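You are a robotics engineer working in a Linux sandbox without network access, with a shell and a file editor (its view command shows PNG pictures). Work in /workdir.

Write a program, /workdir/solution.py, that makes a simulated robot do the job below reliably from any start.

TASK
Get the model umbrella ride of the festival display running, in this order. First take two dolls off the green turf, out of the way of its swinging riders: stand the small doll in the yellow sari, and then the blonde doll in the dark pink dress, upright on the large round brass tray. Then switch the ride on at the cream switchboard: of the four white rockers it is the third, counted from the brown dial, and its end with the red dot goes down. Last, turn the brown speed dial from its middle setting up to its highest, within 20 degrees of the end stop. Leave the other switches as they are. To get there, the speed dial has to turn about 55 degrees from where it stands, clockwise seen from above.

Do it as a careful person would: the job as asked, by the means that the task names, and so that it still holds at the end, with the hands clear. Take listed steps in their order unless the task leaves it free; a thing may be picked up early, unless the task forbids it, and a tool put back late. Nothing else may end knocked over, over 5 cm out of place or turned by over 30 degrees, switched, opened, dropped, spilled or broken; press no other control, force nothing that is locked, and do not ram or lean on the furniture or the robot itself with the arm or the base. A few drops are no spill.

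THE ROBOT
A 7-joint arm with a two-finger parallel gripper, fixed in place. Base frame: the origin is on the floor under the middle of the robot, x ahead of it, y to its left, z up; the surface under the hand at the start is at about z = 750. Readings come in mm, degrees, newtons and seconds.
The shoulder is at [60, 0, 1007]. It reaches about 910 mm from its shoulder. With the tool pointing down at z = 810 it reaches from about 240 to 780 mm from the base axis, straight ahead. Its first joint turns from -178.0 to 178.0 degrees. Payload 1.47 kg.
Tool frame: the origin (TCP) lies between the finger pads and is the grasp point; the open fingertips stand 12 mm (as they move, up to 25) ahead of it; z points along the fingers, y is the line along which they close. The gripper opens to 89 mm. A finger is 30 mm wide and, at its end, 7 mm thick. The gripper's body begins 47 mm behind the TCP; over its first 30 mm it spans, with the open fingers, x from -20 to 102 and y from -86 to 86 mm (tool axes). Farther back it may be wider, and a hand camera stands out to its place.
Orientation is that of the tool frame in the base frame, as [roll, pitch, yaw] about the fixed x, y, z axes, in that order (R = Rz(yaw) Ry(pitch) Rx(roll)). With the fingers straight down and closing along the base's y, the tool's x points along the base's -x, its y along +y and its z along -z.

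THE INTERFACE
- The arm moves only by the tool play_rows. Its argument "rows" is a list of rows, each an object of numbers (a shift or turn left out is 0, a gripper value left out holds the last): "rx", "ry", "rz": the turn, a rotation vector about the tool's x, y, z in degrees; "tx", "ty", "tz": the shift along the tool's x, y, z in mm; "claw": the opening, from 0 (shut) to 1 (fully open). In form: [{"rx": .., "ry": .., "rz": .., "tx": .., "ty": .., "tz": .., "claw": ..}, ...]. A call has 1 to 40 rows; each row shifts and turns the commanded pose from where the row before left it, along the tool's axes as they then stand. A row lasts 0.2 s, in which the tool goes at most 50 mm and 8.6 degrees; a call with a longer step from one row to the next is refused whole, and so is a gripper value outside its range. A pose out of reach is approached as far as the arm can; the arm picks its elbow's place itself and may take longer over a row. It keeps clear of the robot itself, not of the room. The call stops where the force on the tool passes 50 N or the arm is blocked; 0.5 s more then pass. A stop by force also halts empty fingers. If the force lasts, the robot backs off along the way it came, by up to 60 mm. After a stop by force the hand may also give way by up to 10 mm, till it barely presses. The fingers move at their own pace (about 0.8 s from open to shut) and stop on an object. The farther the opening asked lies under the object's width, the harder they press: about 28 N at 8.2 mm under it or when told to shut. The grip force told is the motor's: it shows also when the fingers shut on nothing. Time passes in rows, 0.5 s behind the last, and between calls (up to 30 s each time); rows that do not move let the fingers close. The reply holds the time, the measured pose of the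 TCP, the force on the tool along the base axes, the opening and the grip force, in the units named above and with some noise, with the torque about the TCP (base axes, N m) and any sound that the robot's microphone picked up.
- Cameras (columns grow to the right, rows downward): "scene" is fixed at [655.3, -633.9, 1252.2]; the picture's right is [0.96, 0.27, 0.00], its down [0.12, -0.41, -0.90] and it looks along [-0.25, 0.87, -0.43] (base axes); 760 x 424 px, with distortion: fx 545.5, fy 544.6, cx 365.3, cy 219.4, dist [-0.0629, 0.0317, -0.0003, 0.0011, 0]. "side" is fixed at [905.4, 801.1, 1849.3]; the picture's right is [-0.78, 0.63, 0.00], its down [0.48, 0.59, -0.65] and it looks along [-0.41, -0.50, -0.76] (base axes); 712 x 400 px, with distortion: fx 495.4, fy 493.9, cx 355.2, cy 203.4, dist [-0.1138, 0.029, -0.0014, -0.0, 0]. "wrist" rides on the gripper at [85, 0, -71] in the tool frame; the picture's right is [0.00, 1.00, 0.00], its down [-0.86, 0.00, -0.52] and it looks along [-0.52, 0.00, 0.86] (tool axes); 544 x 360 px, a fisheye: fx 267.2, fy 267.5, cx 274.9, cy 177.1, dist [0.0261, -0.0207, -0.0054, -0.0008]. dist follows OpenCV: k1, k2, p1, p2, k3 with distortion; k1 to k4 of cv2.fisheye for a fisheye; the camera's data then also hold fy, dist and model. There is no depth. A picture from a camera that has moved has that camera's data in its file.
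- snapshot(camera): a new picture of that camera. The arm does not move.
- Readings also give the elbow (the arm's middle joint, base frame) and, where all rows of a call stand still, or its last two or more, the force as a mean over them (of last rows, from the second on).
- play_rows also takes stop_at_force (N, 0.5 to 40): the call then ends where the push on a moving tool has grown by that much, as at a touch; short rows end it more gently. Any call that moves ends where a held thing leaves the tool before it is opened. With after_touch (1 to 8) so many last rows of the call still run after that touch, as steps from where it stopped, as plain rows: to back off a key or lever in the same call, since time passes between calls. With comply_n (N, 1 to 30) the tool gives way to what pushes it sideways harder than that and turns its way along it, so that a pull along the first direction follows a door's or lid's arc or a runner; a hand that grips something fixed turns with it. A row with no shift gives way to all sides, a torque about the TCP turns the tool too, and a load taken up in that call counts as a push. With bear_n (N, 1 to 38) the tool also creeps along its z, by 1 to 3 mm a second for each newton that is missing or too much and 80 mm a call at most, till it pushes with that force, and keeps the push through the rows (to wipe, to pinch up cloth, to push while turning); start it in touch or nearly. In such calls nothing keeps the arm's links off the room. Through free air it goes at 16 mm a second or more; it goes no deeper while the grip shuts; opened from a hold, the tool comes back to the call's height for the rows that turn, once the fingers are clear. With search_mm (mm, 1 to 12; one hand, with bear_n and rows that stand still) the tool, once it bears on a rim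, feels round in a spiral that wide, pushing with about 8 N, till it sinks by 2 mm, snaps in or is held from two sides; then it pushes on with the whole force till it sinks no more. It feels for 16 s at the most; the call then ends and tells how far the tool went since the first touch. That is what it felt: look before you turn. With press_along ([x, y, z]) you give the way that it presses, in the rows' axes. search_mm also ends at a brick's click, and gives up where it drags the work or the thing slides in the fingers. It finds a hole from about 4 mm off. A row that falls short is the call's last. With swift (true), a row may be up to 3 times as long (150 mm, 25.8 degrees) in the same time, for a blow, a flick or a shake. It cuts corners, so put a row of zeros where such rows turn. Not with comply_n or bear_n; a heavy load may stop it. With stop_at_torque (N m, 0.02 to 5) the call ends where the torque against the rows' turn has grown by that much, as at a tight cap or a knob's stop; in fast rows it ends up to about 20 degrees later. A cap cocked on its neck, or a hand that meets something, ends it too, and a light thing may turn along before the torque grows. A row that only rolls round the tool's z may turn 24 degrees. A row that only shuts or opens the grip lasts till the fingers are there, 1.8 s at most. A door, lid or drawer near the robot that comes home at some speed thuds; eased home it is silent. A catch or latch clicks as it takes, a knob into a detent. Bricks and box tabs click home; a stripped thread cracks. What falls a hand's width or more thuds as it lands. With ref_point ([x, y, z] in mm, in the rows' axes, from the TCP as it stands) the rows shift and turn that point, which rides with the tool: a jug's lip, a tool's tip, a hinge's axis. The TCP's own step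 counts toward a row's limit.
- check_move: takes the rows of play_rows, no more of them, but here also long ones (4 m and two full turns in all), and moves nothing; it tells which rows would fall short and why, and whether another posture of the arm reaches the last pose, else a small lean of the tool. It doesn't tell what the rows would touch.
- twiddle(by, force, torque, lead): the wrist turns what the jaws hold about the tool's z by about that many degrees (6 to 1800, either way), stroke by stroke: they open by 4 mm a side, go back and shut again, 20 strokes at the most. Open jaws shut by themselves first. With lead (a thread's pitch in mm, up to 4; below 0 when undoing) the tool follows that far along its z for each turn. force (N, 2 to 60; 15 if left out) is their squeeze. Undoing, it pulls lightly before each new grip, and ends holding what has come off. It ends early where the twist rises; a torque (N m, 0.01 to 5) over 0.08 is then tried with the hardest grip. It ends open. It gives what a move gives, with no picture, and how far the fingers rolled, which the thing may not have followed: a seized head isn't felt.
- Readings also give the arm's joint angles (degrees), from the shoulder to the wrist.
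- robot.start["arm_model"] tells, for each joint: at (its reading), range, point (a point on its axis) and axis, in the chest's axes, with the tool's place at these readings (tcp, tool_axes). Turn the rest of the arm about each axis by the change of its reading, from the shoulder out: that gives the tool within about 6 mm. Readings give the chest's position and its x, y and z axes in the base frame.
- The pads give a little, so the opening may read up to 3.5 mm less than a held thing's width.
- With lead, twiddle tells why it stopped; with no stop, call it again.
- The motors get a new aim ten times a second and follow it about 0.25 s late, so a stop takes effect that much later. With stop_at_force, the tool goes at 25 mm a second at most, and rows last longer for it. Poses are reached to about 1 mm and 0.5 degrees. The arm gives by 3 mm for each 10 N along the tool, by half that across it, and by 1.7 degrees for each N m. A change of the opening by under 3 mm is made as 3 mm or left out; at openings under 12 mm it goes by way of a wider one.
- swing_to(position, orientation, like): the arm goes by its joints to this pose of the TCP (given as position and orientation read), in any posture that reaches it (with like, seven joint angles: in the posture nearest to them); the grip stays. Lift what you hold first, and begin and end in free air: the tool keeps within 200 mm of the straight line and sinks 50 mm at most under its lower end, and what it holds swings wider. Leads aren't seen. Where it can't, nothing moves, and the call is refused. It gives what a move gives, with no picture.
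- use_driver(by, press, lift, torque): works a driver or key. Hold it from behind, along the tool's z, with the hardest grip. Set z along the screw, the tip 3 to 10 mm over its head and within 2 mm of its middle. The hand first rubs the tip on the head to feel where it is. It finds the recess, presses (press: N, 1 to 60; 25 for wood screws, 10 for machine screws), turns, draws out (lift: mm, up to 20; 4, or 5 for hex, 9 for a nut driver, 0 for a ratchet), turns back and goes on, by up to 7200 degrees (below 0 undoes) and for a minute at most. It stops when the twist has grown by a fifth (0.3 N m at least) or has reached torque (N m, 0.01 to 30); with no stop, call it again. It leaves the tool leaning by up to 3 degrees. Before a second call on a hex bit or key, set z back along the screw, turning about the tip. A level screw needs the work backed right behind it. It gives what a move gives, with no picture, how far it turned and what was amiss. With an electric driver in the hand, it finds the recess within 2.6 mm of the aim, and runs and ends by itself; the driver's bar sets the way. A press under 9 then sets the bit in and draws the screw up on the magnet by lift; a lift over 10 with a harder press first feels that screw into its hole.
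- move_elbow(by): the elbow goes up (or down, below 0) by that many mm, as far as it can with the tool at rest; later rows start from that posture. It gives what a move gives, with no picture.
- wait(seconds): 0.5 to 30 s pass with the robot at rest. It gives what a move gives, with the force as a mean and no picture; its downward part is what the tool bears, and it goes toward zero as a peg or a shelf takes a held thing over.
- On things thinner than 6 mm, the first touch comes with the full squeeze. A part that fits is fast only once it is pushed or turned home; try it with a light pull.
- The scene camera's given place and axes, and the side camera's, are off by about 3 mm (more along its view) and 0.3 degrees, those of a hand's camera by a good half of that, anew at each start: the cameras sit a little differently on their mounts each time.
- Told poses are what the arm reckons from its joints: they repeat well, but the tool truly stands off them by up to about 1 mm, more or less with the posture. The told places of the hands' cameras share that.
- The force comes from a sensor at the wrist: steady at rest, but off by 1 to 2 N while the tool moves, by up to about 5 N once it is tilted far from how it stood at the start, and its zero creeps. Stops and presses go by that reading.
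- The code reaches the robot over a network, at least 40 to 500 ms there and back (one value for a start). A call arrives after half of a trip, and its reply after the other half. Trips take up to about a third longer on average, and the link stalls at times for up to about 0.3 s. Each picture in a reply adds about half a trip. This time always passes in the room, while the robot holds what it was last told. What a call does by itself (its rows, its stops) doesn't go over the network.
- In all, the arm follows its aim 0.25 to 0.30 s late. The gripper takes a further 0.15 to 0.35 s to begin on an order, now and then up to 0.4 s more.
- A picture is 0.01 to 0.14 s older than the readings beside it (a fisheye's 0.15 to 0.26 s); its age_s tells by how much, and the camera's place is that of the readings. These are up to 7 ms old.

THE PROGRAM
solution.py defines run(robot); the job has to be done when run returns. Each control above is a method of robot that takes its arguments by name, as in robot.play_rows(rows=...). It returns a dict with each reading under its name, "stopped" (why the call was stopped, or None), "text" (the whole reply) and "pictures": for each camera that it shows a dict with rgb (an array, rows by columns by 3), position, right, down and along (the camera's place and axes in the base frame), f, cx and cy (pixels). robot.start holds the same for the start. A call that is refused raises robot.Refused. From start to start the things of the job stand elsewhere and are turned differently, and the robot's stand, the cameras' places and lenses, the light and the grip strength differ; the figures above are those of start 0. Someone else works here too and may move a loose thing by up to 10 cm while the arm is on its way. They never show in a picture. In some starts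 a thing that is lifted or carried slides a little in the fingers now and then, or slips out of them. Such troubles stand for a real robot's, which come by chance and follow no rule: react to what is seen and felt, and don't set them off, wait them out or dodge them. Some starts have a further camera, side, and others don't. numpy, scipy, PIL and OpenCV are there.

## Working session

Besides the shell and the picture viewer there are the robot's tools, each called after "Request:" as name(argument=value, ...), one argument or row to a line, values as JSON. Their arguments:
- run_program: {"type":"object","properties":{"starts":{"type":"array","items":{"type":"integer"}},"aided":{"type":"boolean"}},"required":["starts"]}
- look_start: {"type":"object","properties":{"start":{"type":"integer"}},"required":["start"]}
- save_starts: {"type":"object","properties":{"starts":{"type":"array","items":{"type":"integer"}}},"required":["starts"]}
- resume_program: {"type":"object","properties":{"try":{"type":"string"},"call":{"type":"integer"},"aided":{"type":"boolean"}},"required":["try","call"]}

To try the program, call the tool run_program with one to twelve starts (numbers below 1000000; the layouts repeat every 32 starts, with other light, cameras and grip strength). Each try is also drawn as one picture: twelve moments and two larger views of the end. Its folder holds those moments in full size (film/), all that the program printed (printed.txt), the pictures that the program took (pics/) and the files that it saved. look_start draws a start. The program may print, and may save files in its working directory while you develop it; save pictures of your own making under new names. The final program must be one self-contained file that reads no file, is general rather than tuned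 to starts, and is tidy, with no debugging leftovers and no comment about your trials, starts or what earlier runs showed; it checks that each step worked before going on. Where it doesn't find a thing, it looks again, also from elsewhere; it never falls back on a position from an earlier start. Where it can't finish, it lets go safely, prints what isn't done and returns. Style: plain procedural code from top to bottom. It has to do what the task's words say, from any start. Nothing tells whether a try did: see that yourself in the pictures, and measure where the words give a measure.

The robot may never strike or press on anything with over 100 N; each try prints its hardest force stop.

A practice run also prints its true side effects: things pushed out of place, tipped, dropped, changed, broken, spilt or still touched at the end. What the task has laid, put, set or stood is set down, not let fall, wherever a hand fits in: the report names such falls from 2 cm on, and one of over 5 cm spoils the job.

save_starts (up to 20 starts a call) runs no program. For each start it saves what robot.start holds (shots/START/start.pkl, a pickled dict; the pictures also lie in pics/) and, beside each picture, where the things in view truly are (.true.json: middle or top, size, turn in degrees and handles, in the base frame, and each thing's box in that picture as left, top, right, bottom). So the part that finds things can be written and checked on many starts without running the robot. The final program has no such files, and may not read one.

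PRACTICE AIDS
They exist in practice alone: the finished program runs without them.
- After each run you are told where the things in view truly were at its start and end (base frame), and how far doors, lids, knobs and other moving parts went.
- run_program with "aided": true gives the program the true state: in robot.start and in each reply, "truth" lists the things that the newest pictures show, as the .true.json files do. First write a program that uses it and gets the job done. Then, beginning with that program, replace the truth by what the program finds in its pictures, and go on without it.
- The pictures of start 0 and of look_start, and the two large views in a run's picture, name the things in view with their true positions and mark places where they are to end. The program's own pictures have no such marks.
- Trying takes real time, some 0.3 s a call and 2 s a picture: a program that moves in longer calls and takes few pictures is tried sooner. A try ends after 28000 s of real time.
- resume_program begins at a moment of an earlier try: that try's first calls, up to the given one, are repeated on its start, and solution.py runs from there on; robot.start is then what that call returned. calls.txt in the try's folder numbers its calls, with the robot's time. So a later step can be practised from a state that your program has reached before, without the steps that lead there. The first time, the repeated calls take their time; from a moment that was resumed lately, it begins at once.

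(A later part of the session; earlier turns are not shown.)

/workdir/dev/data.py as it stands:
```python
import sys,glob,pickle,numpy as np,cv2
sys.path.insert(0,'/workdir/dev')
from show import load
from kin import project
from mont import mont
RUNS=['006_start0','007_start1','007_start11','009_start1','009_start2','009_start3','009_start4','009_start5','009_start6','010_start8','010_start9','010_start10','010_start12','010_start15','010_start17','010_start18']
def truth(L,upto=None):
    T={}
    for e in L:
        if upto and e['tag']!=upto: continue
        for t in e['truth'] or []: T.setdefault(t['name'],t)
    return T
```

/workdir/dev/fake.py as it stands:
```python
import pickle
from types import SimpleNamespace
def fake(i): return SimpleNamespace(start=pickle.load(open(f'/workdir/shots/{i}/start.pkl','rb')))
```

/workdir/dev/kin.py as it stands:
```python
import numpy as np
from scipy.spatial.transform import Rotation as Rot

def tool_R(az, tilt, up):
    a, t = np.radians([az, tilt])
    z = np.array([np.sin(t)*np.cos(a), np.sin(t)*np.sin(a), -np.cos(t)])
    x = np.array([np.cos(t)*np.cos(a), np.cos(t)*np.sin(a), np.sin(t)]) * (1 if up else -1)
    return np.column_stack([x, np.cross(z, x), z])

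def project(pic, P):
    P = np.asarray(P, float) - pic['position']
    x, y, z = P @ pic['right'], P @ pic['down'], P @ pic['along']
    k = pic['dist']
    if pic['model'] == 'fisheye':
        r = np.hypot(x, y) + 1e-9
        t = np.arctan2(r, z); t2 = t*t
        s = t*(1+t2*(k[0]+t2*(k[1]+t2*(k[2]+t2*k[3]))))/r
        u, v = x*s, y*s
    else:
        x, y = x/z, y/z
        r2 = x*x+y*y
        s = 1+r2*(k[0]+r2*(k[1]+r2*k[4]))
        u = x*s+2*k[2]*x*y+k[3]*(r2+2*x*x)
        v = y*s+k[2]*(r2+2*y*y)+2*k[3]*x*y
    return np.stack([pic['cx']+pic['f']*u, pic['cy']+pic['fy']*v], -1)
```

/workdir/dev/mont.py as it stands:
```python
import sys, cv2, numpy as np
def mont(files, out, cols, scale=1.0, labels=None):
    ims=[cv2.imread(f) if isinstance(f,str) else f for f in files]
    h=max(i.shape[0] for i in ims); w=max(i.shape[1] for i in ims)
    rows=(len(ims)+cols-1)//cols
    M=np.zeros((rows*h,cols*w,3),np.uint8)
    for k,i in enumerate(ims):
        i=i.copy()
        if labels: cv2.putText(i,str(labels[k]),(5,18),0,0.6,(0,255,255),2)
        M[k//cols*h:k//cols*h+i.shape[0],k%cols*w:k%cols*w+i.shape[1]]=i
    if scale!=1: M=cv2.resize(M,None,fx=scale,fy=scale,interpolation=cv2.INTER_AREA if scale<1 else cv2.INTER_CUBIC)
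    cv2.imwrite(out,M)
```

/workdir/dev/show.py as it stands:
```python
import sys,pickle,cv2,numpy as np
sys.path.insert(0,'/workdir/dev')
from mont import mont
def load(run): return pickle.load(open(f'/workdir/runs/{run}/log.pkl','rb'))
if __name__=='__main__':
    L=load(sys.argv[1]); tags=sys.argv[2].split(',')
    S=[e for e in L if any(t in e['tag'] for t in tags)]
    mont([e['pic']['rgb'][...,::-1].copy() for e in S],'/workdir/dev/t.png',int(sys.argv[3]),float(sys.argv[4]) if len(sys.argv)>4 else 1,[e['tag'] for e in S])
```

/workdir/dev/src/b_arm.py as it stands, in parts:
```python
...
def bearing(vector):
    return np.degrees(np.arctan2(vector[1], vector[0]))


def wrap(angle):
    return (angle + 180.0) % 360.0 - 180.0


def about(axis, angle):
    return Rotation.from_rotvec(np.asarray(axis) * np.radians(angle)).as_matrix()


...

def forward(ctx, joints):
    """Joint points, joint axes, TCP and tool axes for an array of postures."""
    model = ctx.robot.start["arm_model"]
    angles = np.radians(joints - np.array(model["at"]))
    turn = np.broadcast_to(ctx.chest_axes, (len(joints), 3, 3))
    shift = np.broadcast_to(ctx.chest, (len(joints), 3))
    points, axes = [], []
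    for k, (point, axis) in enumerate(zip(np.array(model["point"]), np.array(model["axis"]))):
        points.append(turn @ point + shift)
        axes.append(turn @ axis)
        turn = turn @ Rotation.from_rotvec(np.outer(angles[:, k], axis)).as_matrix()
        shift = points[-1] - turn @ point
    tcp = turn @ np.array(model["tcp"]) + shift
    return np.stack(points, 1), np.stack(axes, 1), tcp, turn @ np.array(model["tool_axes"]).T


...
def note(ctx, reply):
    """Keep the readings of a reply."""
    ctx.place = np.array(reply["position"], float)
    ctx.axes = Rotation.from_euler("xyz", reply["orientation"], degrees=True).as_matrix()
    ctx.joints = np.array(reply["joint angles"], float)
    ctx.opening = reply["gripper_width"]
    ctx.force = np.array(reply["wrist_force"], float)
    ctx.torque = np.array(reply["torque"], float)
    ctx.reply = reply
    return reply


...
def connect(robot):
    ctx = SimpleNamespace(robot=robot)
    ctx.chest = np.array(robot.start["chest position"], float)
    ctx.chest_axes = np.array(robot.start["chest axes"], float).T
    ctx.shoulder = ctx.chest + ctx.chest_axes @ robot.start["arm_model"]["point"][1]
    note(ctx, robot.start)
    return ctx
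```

View /workdir/dev/t.png

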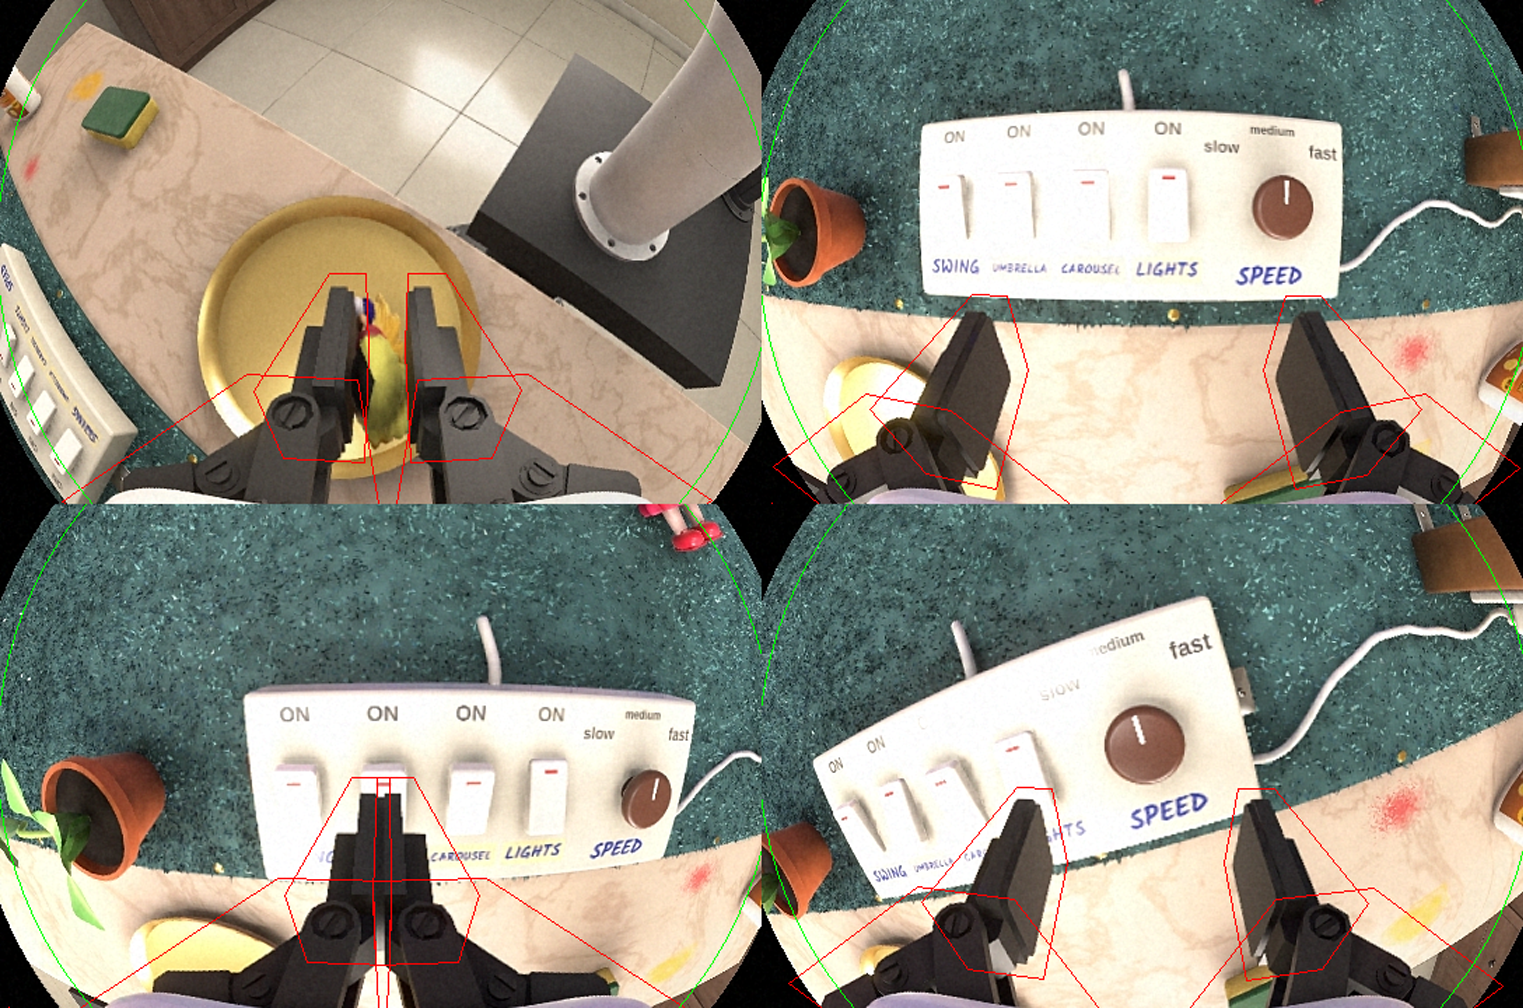

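```bash
cd /workdir; cat > dev/src/a_head.py <<'E'
"""Clear two dolls onto the brass tray, switch the umbrella ride on and turn it up.

Lengths are in mm and angles in degrees, in the robot's base frame. Everything is
found with the wrist camera, by comparing its pictures with simple coloured models.
"""
from types import SimpleNamespace

import cv2
import numpy as np
from scipy import ndimage
from scipy.spatial.transform import Rotation

UP = np.array([0.0, 0.0, 1.0])
FULL_OPENING = 89.0
TRAVEL_Z = 1180.0
REACH = 940.0

TABLE_Z = 750.0
TURF_Z = 756.0
TRAY_Z, TRAY_RIM_Z, TRAY_RADIUS = 754.0, 770.0, 115.0
BOARD_Z, MARK_Z, DIAL_TOP_Z, DIAL_RADIUS = 798.0, 811.0, 822.0, 19.0

CELL = 10.0
GRID_X = np.arange(100.0, 1151.0, CELL)
GRID_Y = np.arange(-900.0, 1001.0, CELL)
GRID_Z = np.arange(760.0, 1251.0, CELL)

# Mean and spread of (red - green) / sum, (green - blue) / sum and log(sum).
COLOURS = {
    "any": ((0.08, 0.05, 5.9), (0.13, 0.10, 0.6)),
    "turf": ((-0.088, -0.002, 5.6), (0.016, 0.012, 0.3)),
    "marble": ((0.042, 0.032, 6.45), (0.014, 0.008, 0.2)),
    "brass": ((0.06, 0.125, 6.35), (0.025, 0.022, 0.2)),
    "glare": ((0.0, 0.03, 6.63), (0.018, 0.04, 0.06)),
    "white": ((0.018, -0.008, 6.55), (0.02, 0.018, 0.15)),
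    "gold": ((0.082, 0.165, 6.1), (0.031, 0.037, 0.28)),
    "lime": ((0.029, 0.179, 6.2), (0.018, 0.024, 0.28)),
    "black": ((0.05, 0.05, 5.2), (0.05, 0.055, 0.5)),
    "red": ((0.324, -0.05, 5.7), (0.12, 0.044, 0.32)),
    "hair": ((0.045, 0.097, 6.34), (0.026, 0.024, 0.25)),
    "skin": ((0.04, 0.015, 6.3), (0.045, 0.03, 0.32)),
}

# Things as coloured balls (x, y, z above the foot, radius). A doll faces along its -y.
SARI_BALLS = [
    (0, 0, 20, 22, "black"), (0, 0, 42, 35, "red"), (0, -1, 51, 38, "gold"),
    (5, 0, 76, 33, "gold"), (3, -6, 100, 22, "gold"), (3, 0, 125, 13, "red"),
    (-16, -3, 123, 10, "skin"), (7, -3, 154, 12, "black"), (8, 2, 152, 15, "lime"),
    (10, 6, 125, 14, "lime"), (19, 7, 100, 16, "lime")]
BLONDE_BALLS = [
    (-8, 2, 145, 30, "hair"), (-11, -8, 142, 24, "skin"), (-33, -10, 166, 7, "red"),
    (23, 12, 135, 10, "hair"), (27, 12, 116, 10, "hair"), (28, 12, 97, 11, "hair"),
    (26, 11, 80, 9, "hair"), (-1, 21, 115, 10, "hair"), (-1, 21, 97, 7, "hair"),
    (-4, 0, 96, 18, "red"), (-2, -2, 74, 18, "red"), (-1, -1, 47, 29, "red"),
    (-10, 0, 10, 11, "red"), (10, 0, 10, 11, "red"),
    (-31, -15, 98, 8, "skin"), (-38, -30, 94, 7, "skin"), (-42, -44, 90, 7, "skin")]
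CANOPY_BALLS = [(0, 0, 290, 45, "white")] + [
    (48 * np.cos(a), 48 * np.sin(a), 272, 24, "white") for a in np.arange(8) * np.pi / 4]


class Trouble(Exception):
    """A step could not be done or did not work."""
E
cat > dev/src/c_see.py <<'E'


# ---------------------------------------------------------------- pictures

def lens_radius(picture, angle):
    k, square = picture["dist"], angle * angle
    return angle * (1 + square * (k[0] + square * (k[1] + square * (k[2] + square * k[3]))))


def project(view, points):
    """Picture columns and rows of points."""
    x, y, z = np.moveaxis((points - view.eye).astype(np.float32) @ view.frame, -1, 0)
    across = np.hypot(x, y) + 1e-6
    scale = lens_radius(view.lens, np.minimum(np.arctan2(across, z), 1.5)) / across
    return (view.lens["cx"] + view.lens["f"] * scale * x,
            view.lens["cy"] + view.lens["fy"] * scale * y)


def pixel_index(view, points):
    """Flat index of the pixel that shows each point; a border pixel if none does."""
    u, v = project(view, points)
    height, width = view.valid.shape
    return np.clip(v + 0.5, 0, height - 1).astype(int) * width \
        + np.clip(u + 0.5, 0, width - 1).astype(int)


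def sample(view, image, points):
    """The image's values at a 2-D array of points, and whether the view shows them."""
    u, v = project(view, points)
    values = cv2.remap(image, u.astype(np.float32), v.astype(np.float32), cv2.INTER_LINEAR)
    return values, view.valid.ravel()[pixel_index(view, points)]


def make_view(ctx, picture):
    """A wrist picture with its rays and a mask that leaves out the hand and the lens's rim."""
    frame = np.array([picture["right"], picture["down"], picture["along"]], np.float32).T
    view = SimpleNamespace(lens=picture, eye=np.array(picture["position"], float), frame=frame)
    rows, columns = np.indices(picture["rgb"].shape[:2], np.float32)
    x, y = (columns - picture["cx"]) / picture["f"], (rows - picture["cy"]) / picture["fy"]
    radius, angles = np.hypot(x, y) + 1e-6, np.linspace(0.0, 1.4, 100)
    angle = np.interp(radius, lens_radius(picture, angles), angles).astype(np.float32)
    view.rays = np.dstack([x / radius * np.sin(angle), y / radius * np.sin(angle),
                           np.cos(angle)]) @ frame.T
    valid = np.zeros(radius.shape, np.uint8)
    valid[1:-22, 1:-1] = radius[1:-22, 1:-1] < 1.04
    half, tip = ctx.opening / 2, fingertip(ctx.opening)
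    finger = [(half - 2, tip), (half + 9, tip), (half - 2, tip - 45), (half + 20, tip - 45)]
    link = [(half, tip - 43), (half + 22, tip - 43), (0, -62), (0.6 * half + 62, -66)]
    for side in (-1, 1):
        for outline in (finger, link):
            corners = np.array([(x, side * y, z) for x in (-16, 16) for y, z in outline])
            pixels = np.column_stack(project(view, ctx.place + corners @ ctx.axes.T))
            cv2.fillConvexPoly(valid, cv2.convexHull(pixels.round().astype(np.int32)), 0)
    view.valid = valid > 0
    view.colour = colour_features(picture["rgb"], ctx.gains)
    return view


def colour_features(rgb, gains):
    smooth = cv2.GaussianBlur(rgb.astype(np.float32), (0, 0), 0.8)
    r, g, b = np.moveaxis(np.minimum(smooth * np.float32(gains), 255.0), -1, 0)
    total = r + g + b + 30.0
    return np.dstack([(r - g) / total, (g - b) / total, np.log(total)])


def balance_white(ctx, views):
    """Take the camera's colour cast out, going by the turf."""
    pixels = np.vstack([cv2.blur(view.lens["rgb"], (5, 5))[view.valid] for view in views])
    r, g, b = pixels.T.astype(float)
    turf = (g > 1.15 * r) & (b > 1.1 * r) & (b < 1.25 * g) & (g > 25)
    if turf.sum() > 5000:
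        median = np.median(pixels[turf], 0)
        ctx.gains = np.array([0.72, 1.0, 1.02]) * median[1] / median
        for view in views:
            view.colour = colour_features(view.lens["rgb"], ctx.gains)


def likeness(colour, name):
    """Density of these colours under the named colour's (heavy-tailed) distribution."""
    mean, spread = np.float32(COLOURS[name])
    return (1 + (((colour - mean) / spread) ** 2).sum(-1) / 8) ** -5.5 / spread.prod()


def level_points(xs, ys, z):
    return np.dstack([*np.meshgrid(xs, ys, indexing="ij"), np.full((len(xs), len(ys)), z)])


def top_view(views, images, points):
    """Mean of the views' images on a level grid of points, and how many views show each."""
    total, count = 0.0, 0.0
    for view, image in zip(views, images):
        values, shown = sample(view, image.astype(np.float32), points)
        total, count = total + values * shown, count + shown
    return total / np.maximum(count, 1), count


def ring_mean(values, count, inner, outer):
    """Mean of the values seen in a ring (radii in cells) round each cell, and the share seen."""
    span = np.arange(-int(outer), int(outer) + 1)
    radius = np.hypot(span, span[:, None])
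    ring = ((radius >= inner) & (radius <= outer)).astype(float)
    seen = np.minimum(count, 1.0)
    total, share = (cv2.filter2D(image, -1, ring / ring.sum(), borderType=cv2.BORDER_CONSTANT)
                    for image in (values * seen, seen))
    return total / np.maximum(share, 0.05), share


def peak(points, score):
    best = np.unravel_index(np.argmax(score), score.shape)
    return points[best], score[best]


# ---------------------------------------------------------------- turf and tray

def cell_of(points):
    return (np.clip((points[..., 0] - GRID_X[0]) / CELL + 0.5, 0, len(GRID_X) - 1).astype(int),
            np.clip((points[..., 1] - GRID_Y[0]) / CELL + 0.5, 0, len(GRID_Y) - 1).astype(int))


def in_reach(ctx, points):
    return np.linalg.norm(points[..., :2] - ctx.shoulder[:2], axis=-1) < REACH


def map_turf(views):
    """The grid cells that the turf covers."""
    green = [likeness(v.colour, "turf") > 3 * likeness(v.colour, "any") for v in views]
    share, _ = top_view(views, green, level_points(GRID_X, GRID_Y, TURF_Z))
    labels, count = ndimage.label(ndimage.binary_opening(share > 0.5, iterations=2))
    if count == 0:
        raise Trouble("the turf is not to be seen")
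    largest = labels == 1 + np.argmax(np.bincount(labels.ravel())[1:])
    hull = cv2.convexHull(cv2.findNonZero(largest.astype(np.uint8)))
    return cv2.fillConvexPoly(np.zeros(largest.shape, np.uint8), hull, 1) > 0


def find_tray(ctx, views):
    """Middle of the tray: a yellow rim of the right size with nothing yellow round it."""
    step = 3.0
    points = level_points(np.arange(50.0, 900.0, step), np.arange(-800.0, 900.0, step), TRAY_RIM_Z)
    yellow = [np.clip((view.colour[..., 1] - 0.05) / 0.06, 0, 1) for view in views]
    share, count = top_view(views, yellow, points)
    inside, seen = ring_mean(share, count, (TRAY_RADIUS - 14) / step, TRAY_RADIUS / step)
    outside, _ = ring_mean(share, count, (TRAY_RADIUS + 2) / step, (TRAY_RADIUS + 16) / step)
    middle, contrast = peak(points, (inside - outside) * np.minimum(seen / 0.4, 1))
    ctx.debug = contrast
    return np.array([*middle[:2], TRAY_Z]) if contrast > 0.4 else None


def over_tray(ctx, points, margin=0.0):
    return np.linalg.norm(points[..., :2] - ctx.tray[:2], axis=-1) < TRAY_RADIUS + margin


def ground_height(ctx, points):
    return np.where(over_tray(ctx, points), TRAY_Z,
                    np.where(ctx.turf[cell_of(points)], TURF_Z, TABLE_Z))


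def ground_hits(view):
    """Where each pixel's ray meets the table."""
    length = (TURF_Z - view.eye[2]) / np.minimum(view.rays[..., 2], -0.01)
    return view.eye + view.rays * length[..., None]


def ground_likeness(ctx, view):
    """Density of each pixel's colour if it shows the bare turf, table or tray."""
    hits = ground_hits(view)
    inland = ndimage.binary_erosion(ctx.turf, iterations=2, border_value=1)[cell_of(hits)]
    bare = np.maximum(likeness(view.colour, "marble"), likeness(view.colour, "glare"))
    bare = likeness(view.colour, "turf") + bare * ~inland
    return bare + likeness(view.colour, "brass") * over_tray(ctx, hits, 15.0)


# ---------------------------------------------------------------- ball models

def make_skin(balls, spacing):
    """Points spread over the outside of a heap of balls."""
    centres, radii = np.array([b[:3] for b in balls], float), np.array([b[3] for b in balls], float)
    parts = []
    for k, (centre, radius) in enumerate(zip(centres, radii)):
        count = max(int(4 * np.pi * (radius / spacing) ** 2), 8)
        z, turn = (2 * np.arange(count) + 1) / count - 1, np.arange(count) * 2.39996
        normals = np.column_stack([np.sqrt(1 - z * z) * np.cos(turn),
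                                   np.sqrt(1 - z * z) * np.sin(turn), z])
        parts.append(np.column_stack([centre + radius * normals, normals,
                                      np.full((count, 2), [4 * np.pi * radius ** 2 / count, k])]))
    rows = np.vstack(parts).astype(np.float32)
    tangents = ((centres - rows[:, None, :3]) ** 2).sum(-1) - radii ** 2
    outside = tangents.min(1) > -0.1
    rows, names = rows[outside], sorted({b[4] for b in balls})
    return SimpleNamespace(
        points=rows[:, :3], normals=rows[:, 3:6], areas=rows[:, 6], names=names,
        colours=np.array([names.index(balls[int(k)][4]) for k in rows[:, 7]]),
        to_centres=(centres - rows[:, None, :3]).transpose(0, 2, 1).astype(np.float32),
        tangents=np.sqrt(np.maximum(tangents[outside], 0.0)).astype(np.float32))


def colour_odds(ctx, view, names):
    """For each named colour and pixel: log odds that it shows that colour, not the scene."""
    other = likeness(view.colour, "any")
    scene = 0.4 * other + 0.6 * ground_likeness(ctx, view)
    odds = [np.log((0.8 * likeness(view.colour, name) + 0.2 * other) / scene) for name in names]
    return (np.clip(odds, -2.5, 2.5) * view.valid).reshape(len(names), -1).astype(np.float32)


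def match(evidence, skin, places, turns):
    """For each pose of a skin: the odds summed over the pixels it covers, and their number."""
    total, pixels = np.zeros(len(places)), np.zeros(len(places))
    for first in range(0, len(places), 1000):
        part = slice(first, first + 1000)
        points = np.einsum("pij,mj->mpi", turns[part], skin.points, optimize=True) + places[part]
        for view, odds in evidence:
            eyes = np.einsum("pji,pj->pi", turns[part], view.eye - places[part])
            sight = eyes.astype(np.float32) - skin.points[:, None]
            distance = np.linalg.norm(sight, axis=-1)
            sight /= distance[..., None]
            hidden = (sight @ skin.to_centres > skin.tangents[:, None]).any(-1)
            index = pixel_index(view, points)
            size = (sight @ skin.normals[..., None])[..., 0] * skin.areas[:, None] \
                * (view.lens["f"] / distance) ** 2 * (view.valid.ravel()[index] & ~hidden)
            total[part] += (size * odds[skin.colours[:, None], index]).sum(0)
            pixels[part] += size.sum(0)
    return total, pixels


def fitness(total, pixels):
    """Mean odds over a model's pixels, marked down where these are few."""
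    return total / (pixels + 300.0)


def resting(ctx, skin, middles, turns, hub):
    """Foot points of models that rest on the ground with their hub point over these middles."""
    places = middles - turns @ hub
    places[:, 2] = ground_height(ctx, middles)
    tipped = turns[:, 2, 2] < 0.999
    places[tipped, 2] -= (turns[tipped, 2] @ skin.points.T).min(1)
    return places


def climb(ctx, evidence, skin, middles, turns, hub, free, steps):
    """Improve poses by shifting and turning them (upright only, unless free) in finer steps."""
    spins = np.eye(3) if free else UP[None]
    moves = np.vstack([np.eye(6)[:2], np.hstack([0 * spins, spins])])
    moves = np.vstack([np.zeros(6), moves, -moves])
    for step in steps:
        spun = Rotation.from_rotvec(moves[:, 3:] * 2.0 * step, degrees=True).as_matrix()
        for _ in range(8):
            new_middles = (middles[:, None] + step * moves[:, :3]).reshape(-1, 3)
            new_turns = (turns[:, None] @ spun).reshape(-1, 3, 3)
            total, pixels = match(evidence, skin, resting(ctx, skin, new_middles, new_turns, hub),
                                  new_turns)
            choice = total.reshape(len(middles), -1).argmax(1)
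            best = choice + len(moves) * np.arange(len(middles))
            middles, turns = new_middles[best], new_turns[best]
            if not choice.any():
                break
    return middles, turns, total[best], pixels[best]


def leaders(middles, scores, count, apart):
    """Indices of the best poses, no more than three of them at one spot."""
    chosen = []
    for k in np.argsort(-scores)[:2000]:
        if (np.linalg.norm(middles[chosen] - middles[k], axis=-1) < apart).sum() < 3:
            chosen.append(k)
        if len(chosen) == count:
            break
    return chosen


def locate(ctx, views, balls, spots, lying=False):
    """The pose near the spots in which a model best explains the views."""
    rough, fine = make_skin(balls, 14.0), make_skin(balls, 5.0)
    evidence = [(view, colour_odds(ctx, view, rough.names)) for view in views]
    hub = np.array([0.0, 0.0, 75.0])
    if lying:
        kinds = [about(UP, a) @ about([0, 1, 0], 95.0) @ about(UP, b)
                 for a in range(0, 360, 24) for b in range(0, 360, 90)]
    else:
        kinds = [about(UP, a) for a in range(0, 360, 60)]
    if len(spots) * len(kinds) > 6000:
        heights = np.array([15.0, 35.0]) if lying else np.array([b[2] for b in balls], float)
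        probes = spots[:, None] + heights[:, None] * UP
        index = [pixel_index(view, probes) for view in views]
        total = sum(odds.max(0)[i].sum(1) for (_, odds), i in zip(evidence, index))
        shown = sum(view.valid.ravel()[i].sum(1) for view, i in zip(views, index))
        spots = spots[np.argsort(-total / (shown + len(heights) / 2))[:max(6000 // len(kinds), 250)]]
    middles, turns = np.repeat(spots, len(kinds), 0), np.tile(kinds, (len(spots), 1, 1))
    scores = fitness(*match(evidence, rough, resting(ctx, rough, middles, turns, hub), turns))
    best = leaders(middles, scores, 15, 40.0)
    middles, turns, total, pixels = climb(ctx, evidence, rough, middles[best], turns[best],
                                          hub, lying, (8.0, 4.0))
    spot = middles[np.argmax(fitness(total, pixels))]
    near = np.flatnonzero(np.linalg.norm(middles - spot, axis=1) < 40.0)
    turns = (turns[near[np.argsort(-total[near])[:2]], None]
             @ np.array([about(UP, a) for a in (0, 90, 180, 270)])).reshape(-1, 3, 3)
    middles = np.tile(spot, (len(turns), 1))
    middles, turns, total, pixels = climb(ctx, evidence, fine, middles, turns, hub, lying, (6.0, 3.0))
    best = [np.argmax(total)]
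    middles, turns, total, pixels = climb(ctx, evidence, fine, middles[best], turns[best],
                                          hub, lying, (1.5, 0.7))
    return SimpleNamespace(place=resting(ctx, fine, middles, turns, hub)[0], turn=turns[0],
                           total=total[0], fitness=fitness(total, pixels)[0], pixels=pixels[0])


def spots_near(ctx, middle, radius):
    """Ground points within reach round a middle."""
    points = level_points(np.arange(150.0, 1050.0, 14.0), np.arange(-850.0, 950.0, 14.0), TURF_Z)
    close = np.linalg.norm(points[..., :2] - middle[:2], axis=-1) < radius
    return points[close & in_reach(ctx, points)]
E
python - <<'E'
s=open('/workdir/dev/src/b_arm.py').read()
if 'def fingertip' not in s:
    s=s.replace('''def forward(ctx, joints):''','''def fingertip(opening):
    """How far the fingertips stand ahead of the TCP."""
    return 25.0 - 13.0 * (opening / FULL_OPENING) ** 2


def forward(ctx, joints):''').replace("ctx = SimpleNamespace(robot=robot)","ctx = SimpleNamespace(robot=robot, gains=np.ones(3))")
    open('/workdir/dev/src/b_arm.py','w').write(s)
E
cat > dev/lib.py <<'E'
import sys,time,os; sys.path.insert(0,'/workdir/dev')
from data import load,RUNS,truth,mont
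from fake import fake
for f in ('a_head','b_arm','c_see','d_plan'): exec(compile(open(f'/workdir/dev/src/{f}.py').read(),f,'exec'))
def view_of(ctx,e):
    ctx.place,ctx.axes,ctx.opening=e['place'],e['axes'],e['opening']; return make_view(ctx,e['pic'])
def setup(r):
    L=load(r); n=int(r.split('start')[1])%32; ctx=connect(fake(n if n<20 else 0))
    V=[view_of(ctx,e) for e in L if e['tag']=='survey']; balance_white(ctx,V); ctx.turf=map_turf(V); ctx.tray=find_tray(ctx,V)
    return L,ctx,V
def err(f,t): return (f.place[:2]-t['centre'][:2]).round(1).tolist(), round(wrap(bearing(f.turn[:,0])-t['yaw'])), round(f.fitness,2), round(f.pixels)
E
cat > dev/t1.py <<'E'
from lib import *
for r in RUNS:
    t0=time.time(); L,ctx,V=setup(r); T=truth(L,'survey'); t1=time.time()
    s=f"{r[4:]} tray {(ctx.tray-T['large brass tray']['centre'])[:2]} {ctx.debug:.2f}"
    al=spots_near(ctx,ctx.shoulder,REACH)
    for n,b in(('yellow sari doll',SARI_BALLS),('blonde doll',BLONDE_BALLS)):
        s+=f" {n[:2]} {err(locate(ctx,V,b,al),T[n])}"
    f=locate(ctx,V,CANOPY_BALLS,al); s+=f" ride {(f.place[:2]-T['umbrella switch']['centre'][:2]-[238,451]).round()} {f.fitness:.2f}"
    print(s,f'{t1-t0:.1f} {time.time()-t1:.1f}',flush=True)
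E
cd dev; python t1.py
```

```text
start0 tray [0. 1.] 0.73 ye ([-1.5, 2.5], -2, np.float64(1.84), 6607) bl ([0.0, 1.5], 1, np.float64(2.07), 7782) ride [-10.  -3.] 2.12 0.3 5.4
start1 tray [0. 0.] 0.76 ye ([-2.0, 2.0], -14, np.float64(1.96), 5535) bl ([-1.2, 2.2], 3, np.float64(1.94), 8661) ride [-6. -7.] 1.16 0.3 4.9
start11 tray [-2. -1.] 0.86 ye ([-1.7, -1.3], -7, np.float64(1.98), 7154) bl ([-3.8, -1.3], 1, np.float64(1.65), 9541) ride [-12.  -4.] 2.32 0.2 5.2
start1 tray [0. 0.] 0.76 ye ([-2.0, 1.3], -13, np.float64(1.96), 5542) bl ([-1.2, 1.5], 2, np.float64(1.94), 8692) ride [-8. -7.] 1.14 0.2 4.9
start2 tray [3. 0.] 0.68 ye ([0.7, 2.5], 4, np.float64(1.75), 6155) bl ([3.0, 0.0], -2, np.float64(1.88), 7853) ride [-10.  -3.] 2.17 0.2 5.0
start3 tray [0. 0.] 0.76 ye ([-1.0, -2.5], 2, np.float64(1.85), 5348) bl ([-3.5, -1.3], -1, np.float64(2.0), 8112) ride [-12. -11.] 1.64 0.2 5.1
start4 tray [-1.  1.] 0.79 ye ([0.3, 1.7], 9, np.float64(1.94), 7430) bl ([-1.3, 0.0], -4, np.float64(1.99), 8827) ride [-12.  -2.] 2.34 0.2 5.2
start5 tray [2. 2.] 0.77 ye ([0.0, 1.0], -1, np.float64(1.92), 5944) bl ([0.8, 1.5], 2, np.float64(1.96), 10182) ride [-10.  -6.] 1.70 0.2 5.5
start6 tray [1. 3.] 0.77 ye ([1.5, 3.0], -3, np.float64(1.89), 5959) bl ([2.5, 0.5], 0, np.float64(1.97), 9093) ride [-9. -2.] 2.30 0.3 5.3
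start8 tray [-1. -2.] 0.81 ye ([0.0, 1.0], -6, np.float64(1.79), 7845) bl ([1.3, 0.8], 0, np.float64(2.02), 8389) ride [-10.  -3.] 2.22 0.2 5.1
start9 tray [2. 1.] 0.75 ye ([-1.0, 0.7], -8, np.float64(1.82), 8226) bl ([1.0, -0.5], 0, np.float64(2.0), 8105) ride [-10.  -3.] 2.28 0.2 5.0
start10 tray [ 0. -2.] 0.75 ye ([0.3, -1.8], 0, np.float64(1.76), 5888) bl ([-0.2, -1.5], 1, np.float64(2.01), 8477) ride [ -9. -12.] 1.47 0.3 5.3
start12 tray [-1.  2.] 0.70 ye ([-2.0, 1.3], -3, np.float64(2.01), 6861) bl ([-1.7, 2.8], 2, np.float64(1.88), 8638) ride [-10.  -7.] 1.59 0.2 5.2
start15 tray [4. 2.] 0.71 ye ([-2.0, 1.5], -1, np.float64(1.73), 5458) bl ([-0.5, 2.5], 2, np.float64(1.89), 9720) ride [-10.  -9.] 1.55 0.2 5.4
start17 tray [ 3. -1.] 0.72 ye ([1.2, 3.0], 1, np.float64(1.74), 8689) bl ([2.4, 1.5], -2, np.float64(1.94), 7392) ride [-9. -1.] 2.21 0.2 5.4
start18 tray [ 2. -1.] 0.71 ye ([-3.0, 0.0], -1, np.float64(1.97), 5940) bl ([-1.6, 3.0], 2, np.float64(1.93), 9661) ride [-11.  -4.] 2.00 0.2 5.1
```

```bash
cd /workdir/dev; cat > t2.py <<'E'
from lib import *
import itertools
D=[]
for r in RUNS[::2]:
    L,ctx,V=setup(r); T=truth(L,'survey'); p=np.array([*(np.array(T['umbrella switch']['centre'][:2])+[238,451]),756.])
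    D.append(([(v,colour_odds(ctx,v,['white'])) for v in V],p))
def model(z1,r1,R,z2,r2): return [(0,0,z1,r1,'white')]+[(R*np.cos(a),R*np.sin(a),z2,r2,'white') for a in np.arange(8)*np.pi/4]
def sc(x):
    sk=make_skin(model(*x),6); return sum(match(ev,sk,p[None],np.eye(3)[None])[0][0] for ev,p in D)
x=np.array([290,45,48,272,24.]); b=sc(x)
for st in (6,6,3,3,2):
    for k in range(5):
        for s in(1,-1):
            while True:
                y=x.copy(); y[k]+=s*st; v=sc(y)
                if v>b: x,b=y,v
                else: break
print(x,b)
E
python t2.py; cat > t3.py <<'E'
from lib import *
B={'sari':('yellow sari doll',SARI_BALLS),'blonde':('blonde doll',BLONDE_BALLS)}
def e2(f,t): return f"{(f.place[:2]-t['centre'][:2]).round()} {wrap(bearing(f.turn[:,0])-t['yaw']):.0f} q{f.fitness:.1f}"
for r in RUNS:
    L,ctx,V=setup(r); s=r[4:]
    for k,(n,b) in B.items():
        for tags in (('far','near'),('done','check')):
            E=[e for e in L if e['tag'] in [k+'_'+t for t in tags]]
            if not E: continue
            t=[t for t in E[-1]['truth'] if t['name']==n]
            if not t: s+=' | none'; continue
            t=t[0]; W=[view_of(ctx,e) for e in E]; sp=spots_near(ctx,np.array(t['centre'])+[20,20,0],130)
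            f=locate(ctx,W,b,sp); s+=f" | {e2(f,t)}"
            if tags[0]=='done': g=locate(ctx,W,b,sp,True); s+=f" ly {g.fitness:.1f} {g.total/f.total:.2f} t{np.degrees(np.arccos(g.turn[2,2])):.0f}"
    print(s,flush=True)
E
time python t3.py
```

```text
[290.  45.  51. 265.  28.] 383908.76936531067
start0 | [2. 1.] -8 q1.7 | [0. 0.] -11 q0.7 ly -0.6 -1.20 t94 | [-1.  0.] 0 q2.0 | [-1.  1.] 4 q-0.3 ly -0.4 1.26 t15
start1 | [0. 1.] -16 q1.9
start11 | [-2.  0.] -4 q2.1 | [-2.  0.] 6 q1.7 ly 1.6 1.01 t1 | [-1. -4.] -0 q2.1 | [ 2. -1.] -1 q0.3 ly -0.0 -0.07 t51
start1 | [1. 2.] -14 q1.9 | [ 0. -1.] -14 q1.2 ly 0.8 0.80 t37 | [2. 3.] -2 q2.1
start2 | [0. 3.] 2 q1.6 | [-2.  1.] 0 q1.0 ly -0.1 -0.08 t96 | [0. 0.] -2 q1.7 | [22.  3.] -42 q-0.2 ly -0.3 1.54 t71
start3 | [ 1. -0.] -5 q1.6 | [ 1. -1.] 4 q1.2 ly -0.0 -0.06 t77 | [1. 0.] 1 q2.2 | [0. 2.] -3 q0.2 ly 1.0 0.90 t61
start4 | [-1.  0.] 2 q1.7 | [2. 2.] 3 q0.9 ly 0.7 0.86 t157 | [-1.  1.] -2 q2.0 | [14. -2.] -45 q-0.1 ly -0.2 2.29 t48
start5 | [-1.  0.] 3 q1.7 | [ 0. -1.] -2 q0.8 ly 0.3 0.37 t16 | [1. 2.] -4 q2.1 | [-7.  3.] -49 q-0.4 ly -0.3 0.77 t36
start6 | [0. 3.] 1 q1.6 | [-4.  1.] -3 q1.1 ly 0.2 0.22 t75 | [0. 3.] -1 q1.9 | [-3.  2.] -1 q0.1 ly -0.1 -1.09 t36
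start8 | [2. 1.] 7 q1.6 | [-1. -4.] 4 q1.0 ly 0.5 0.74 t176 | [2. 1.] 1 q1.9 | [2. 0.] -2 q0.3 ly 0.1 0.30 t20
start9 | [2. 0.] -1 q1.9 | [42. -4.] 132 q1.8 ly 1.6 1.02 t91 | [-2.  2.] -2 q2.0 | [-31. -13.] 116 q0.0 ly 0.0 nan t95
start10 | [ 1. -2.] -8 q1.7 | [ 2. -3.] 9 q0.9 ly -0.4 -0.66 t92 | [ 0. -1.] -2 q2.0 | [ 2. -1.] -5 q-0.3 ly -0.2 0.88 t7
start12 | [1. 2.] -5 q1.7 | [-1.  2.] 2 q2.0 | [-131.  -45.] 156 q0.2 ly 0.5 2.03 t64
start15 | [-3.  3.] -4 q1.6 | [1. 2.] 1 q0.8 ly -0.2 -0.30 t67 | [-1.  4.] 0 q1.8 | [ 138. -102.] 145 q0.5 ly 1.2 1.59 t132
start17 | [2. 1.] 11 q1.5 | [ 2. -1.] 3 q1.5 ly 0.8 0.46 t80 | [ 0. -0.] -0 q1.8 | [-0. -4.] -6 q0.4 ly 0.3 0.83 t16
start18 | [-1.  0.] 3 q1.5 | [-1.  0.] -2 q0.1 ly -0.2 -1.75 t25 | [0. 2.] 4 q2.2 | [0. 2.] -0 q0.2 ly -0.0 -0.00 t37/workdir/dev/t3.py:14: RuntimeWarning: invalid value encountered in scalar divide
  if tags[0]=='done': g=locate(ctx,W,b,sp,True); s+=f" ly {g.fitness:.1f} {g.total/f.total:.2f} t{np.degrees(np.arccos(g.turn[2,2])):.0f}"

real	0m45.295s
user	1m24.486s
sys	0m0.224s
```

```bash
cd /workdir/dev; python - <<'E'
from lib import *
ims=[];lab=[]
for r in ('006_start0','009_start2','009_start5','010_start15','010_start18'):
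    L=load(r)
    for e in L:
        if e['tag'] in('sari_check','blonde_done','blonde_check') : ims.append(e['pic']['rgb'][...,::-1].copy()); lab.append(r[4:]+e['tag'])
mont(ims[:12],'t.png',3,1,lab)
E
```

```text
(no output)
```

View /workdir/dev/t.png

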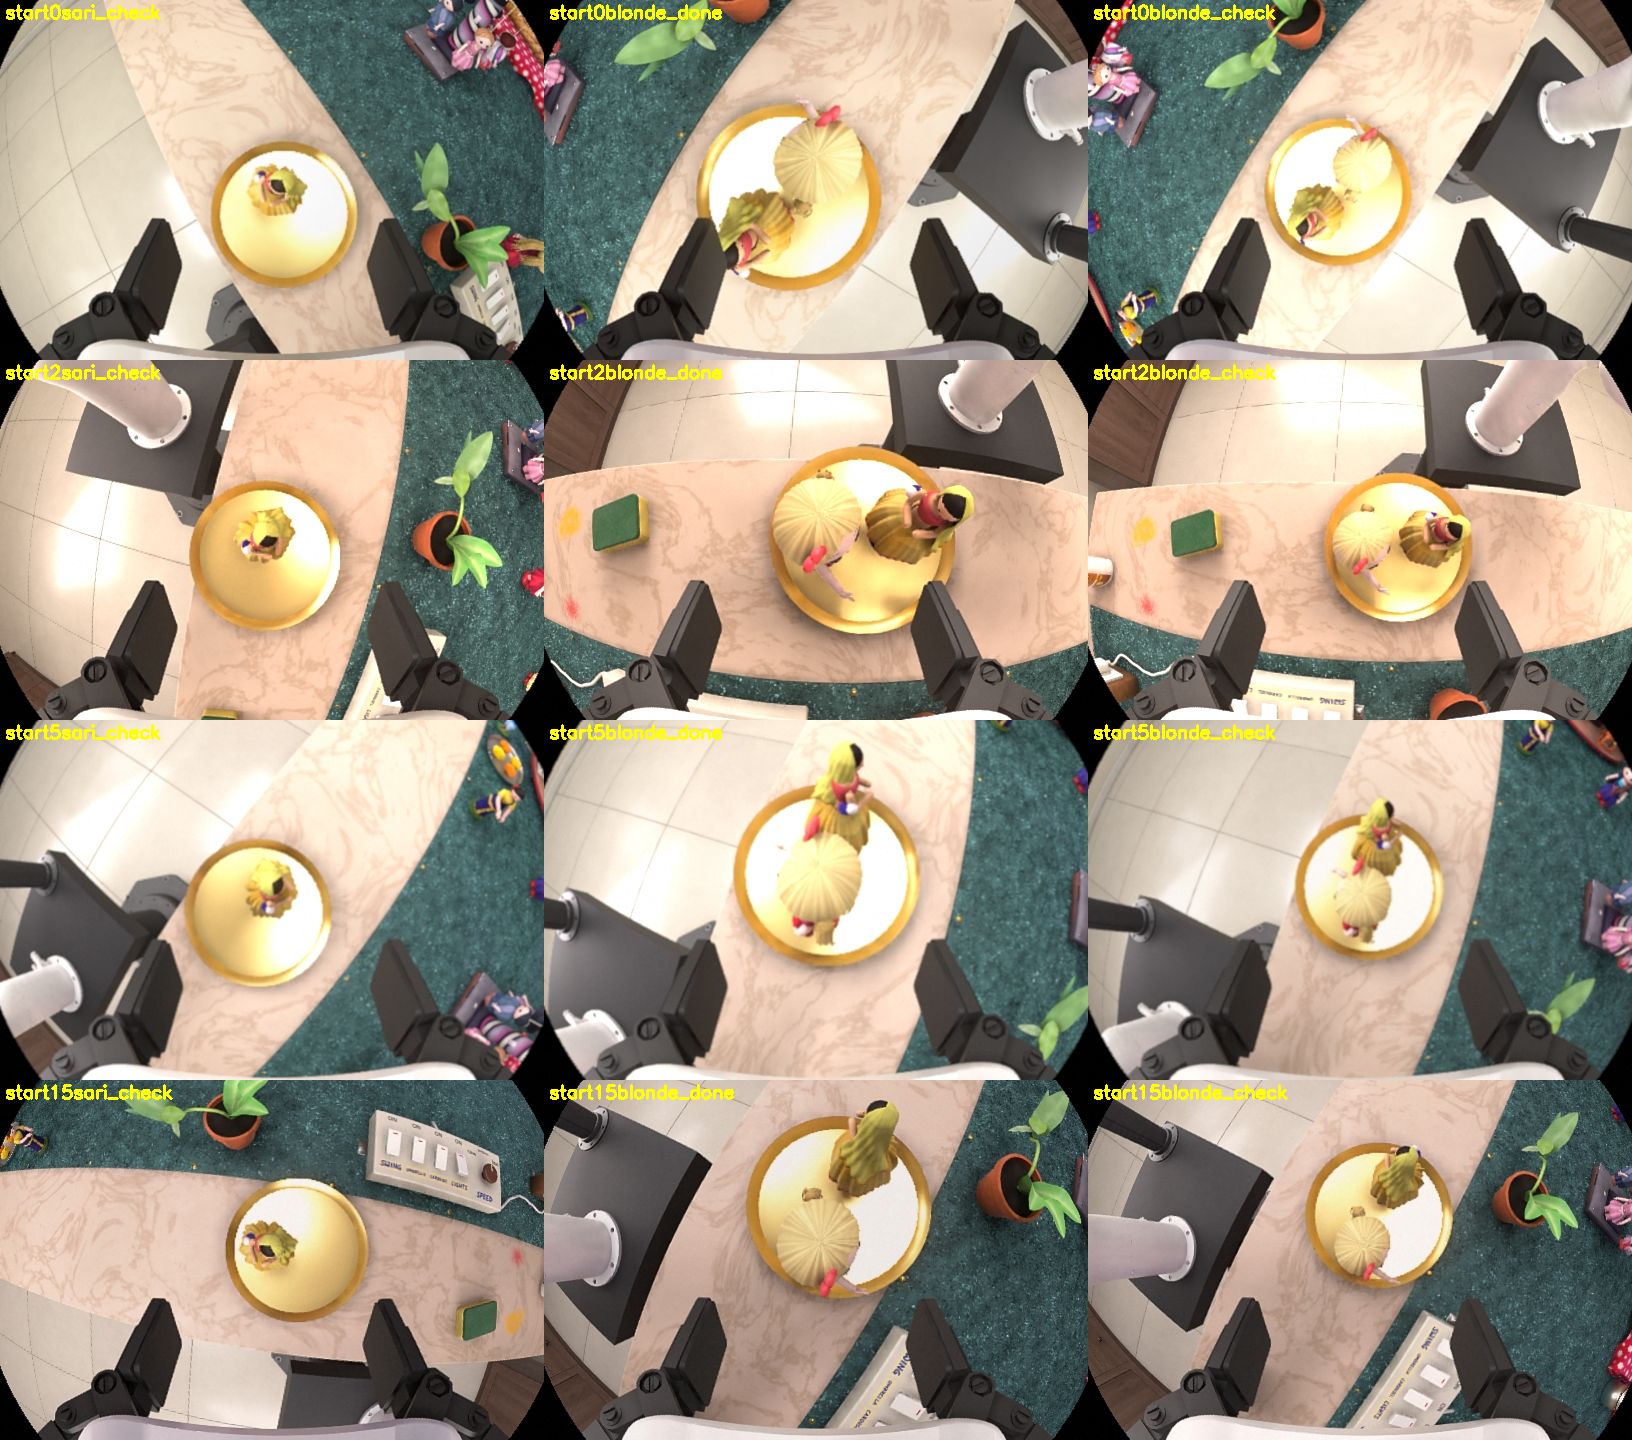

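```bash
cd /workdir/dev; python - <<'E'
from lib import *
ims=[];lab=[]
for r in RUNS:
    L,ctx,V=setup(r); T=truth(L,'survey'); d=np.array(T['speed dial']['pivot'])
    for e in L:
        if e['tag']=='board':
            v=view_of(ctx,e); P=level_points(d[0]+np.arange(45,-45,-.7),d[1]+np.arange(240,-45,-.7),811.)
            im,ok=sample(v,e['pic']['rgb'],P); f,_=sample(v,v.colour,P)
            red=np.clip((f[...,0]-cv2.medianBlur((f[...,0]*500+100).clip(0,255).astype(np.uint8),31)/500.+.2)*3000,0,255).astype(np.uint8)
            ims.append(np.vstack([im[...,::-1],np.dstack([red]*3)])); lab.append(r[4:])
mont(ims,'t.png',4,1,lab)
E
```

```text
(no output)
```

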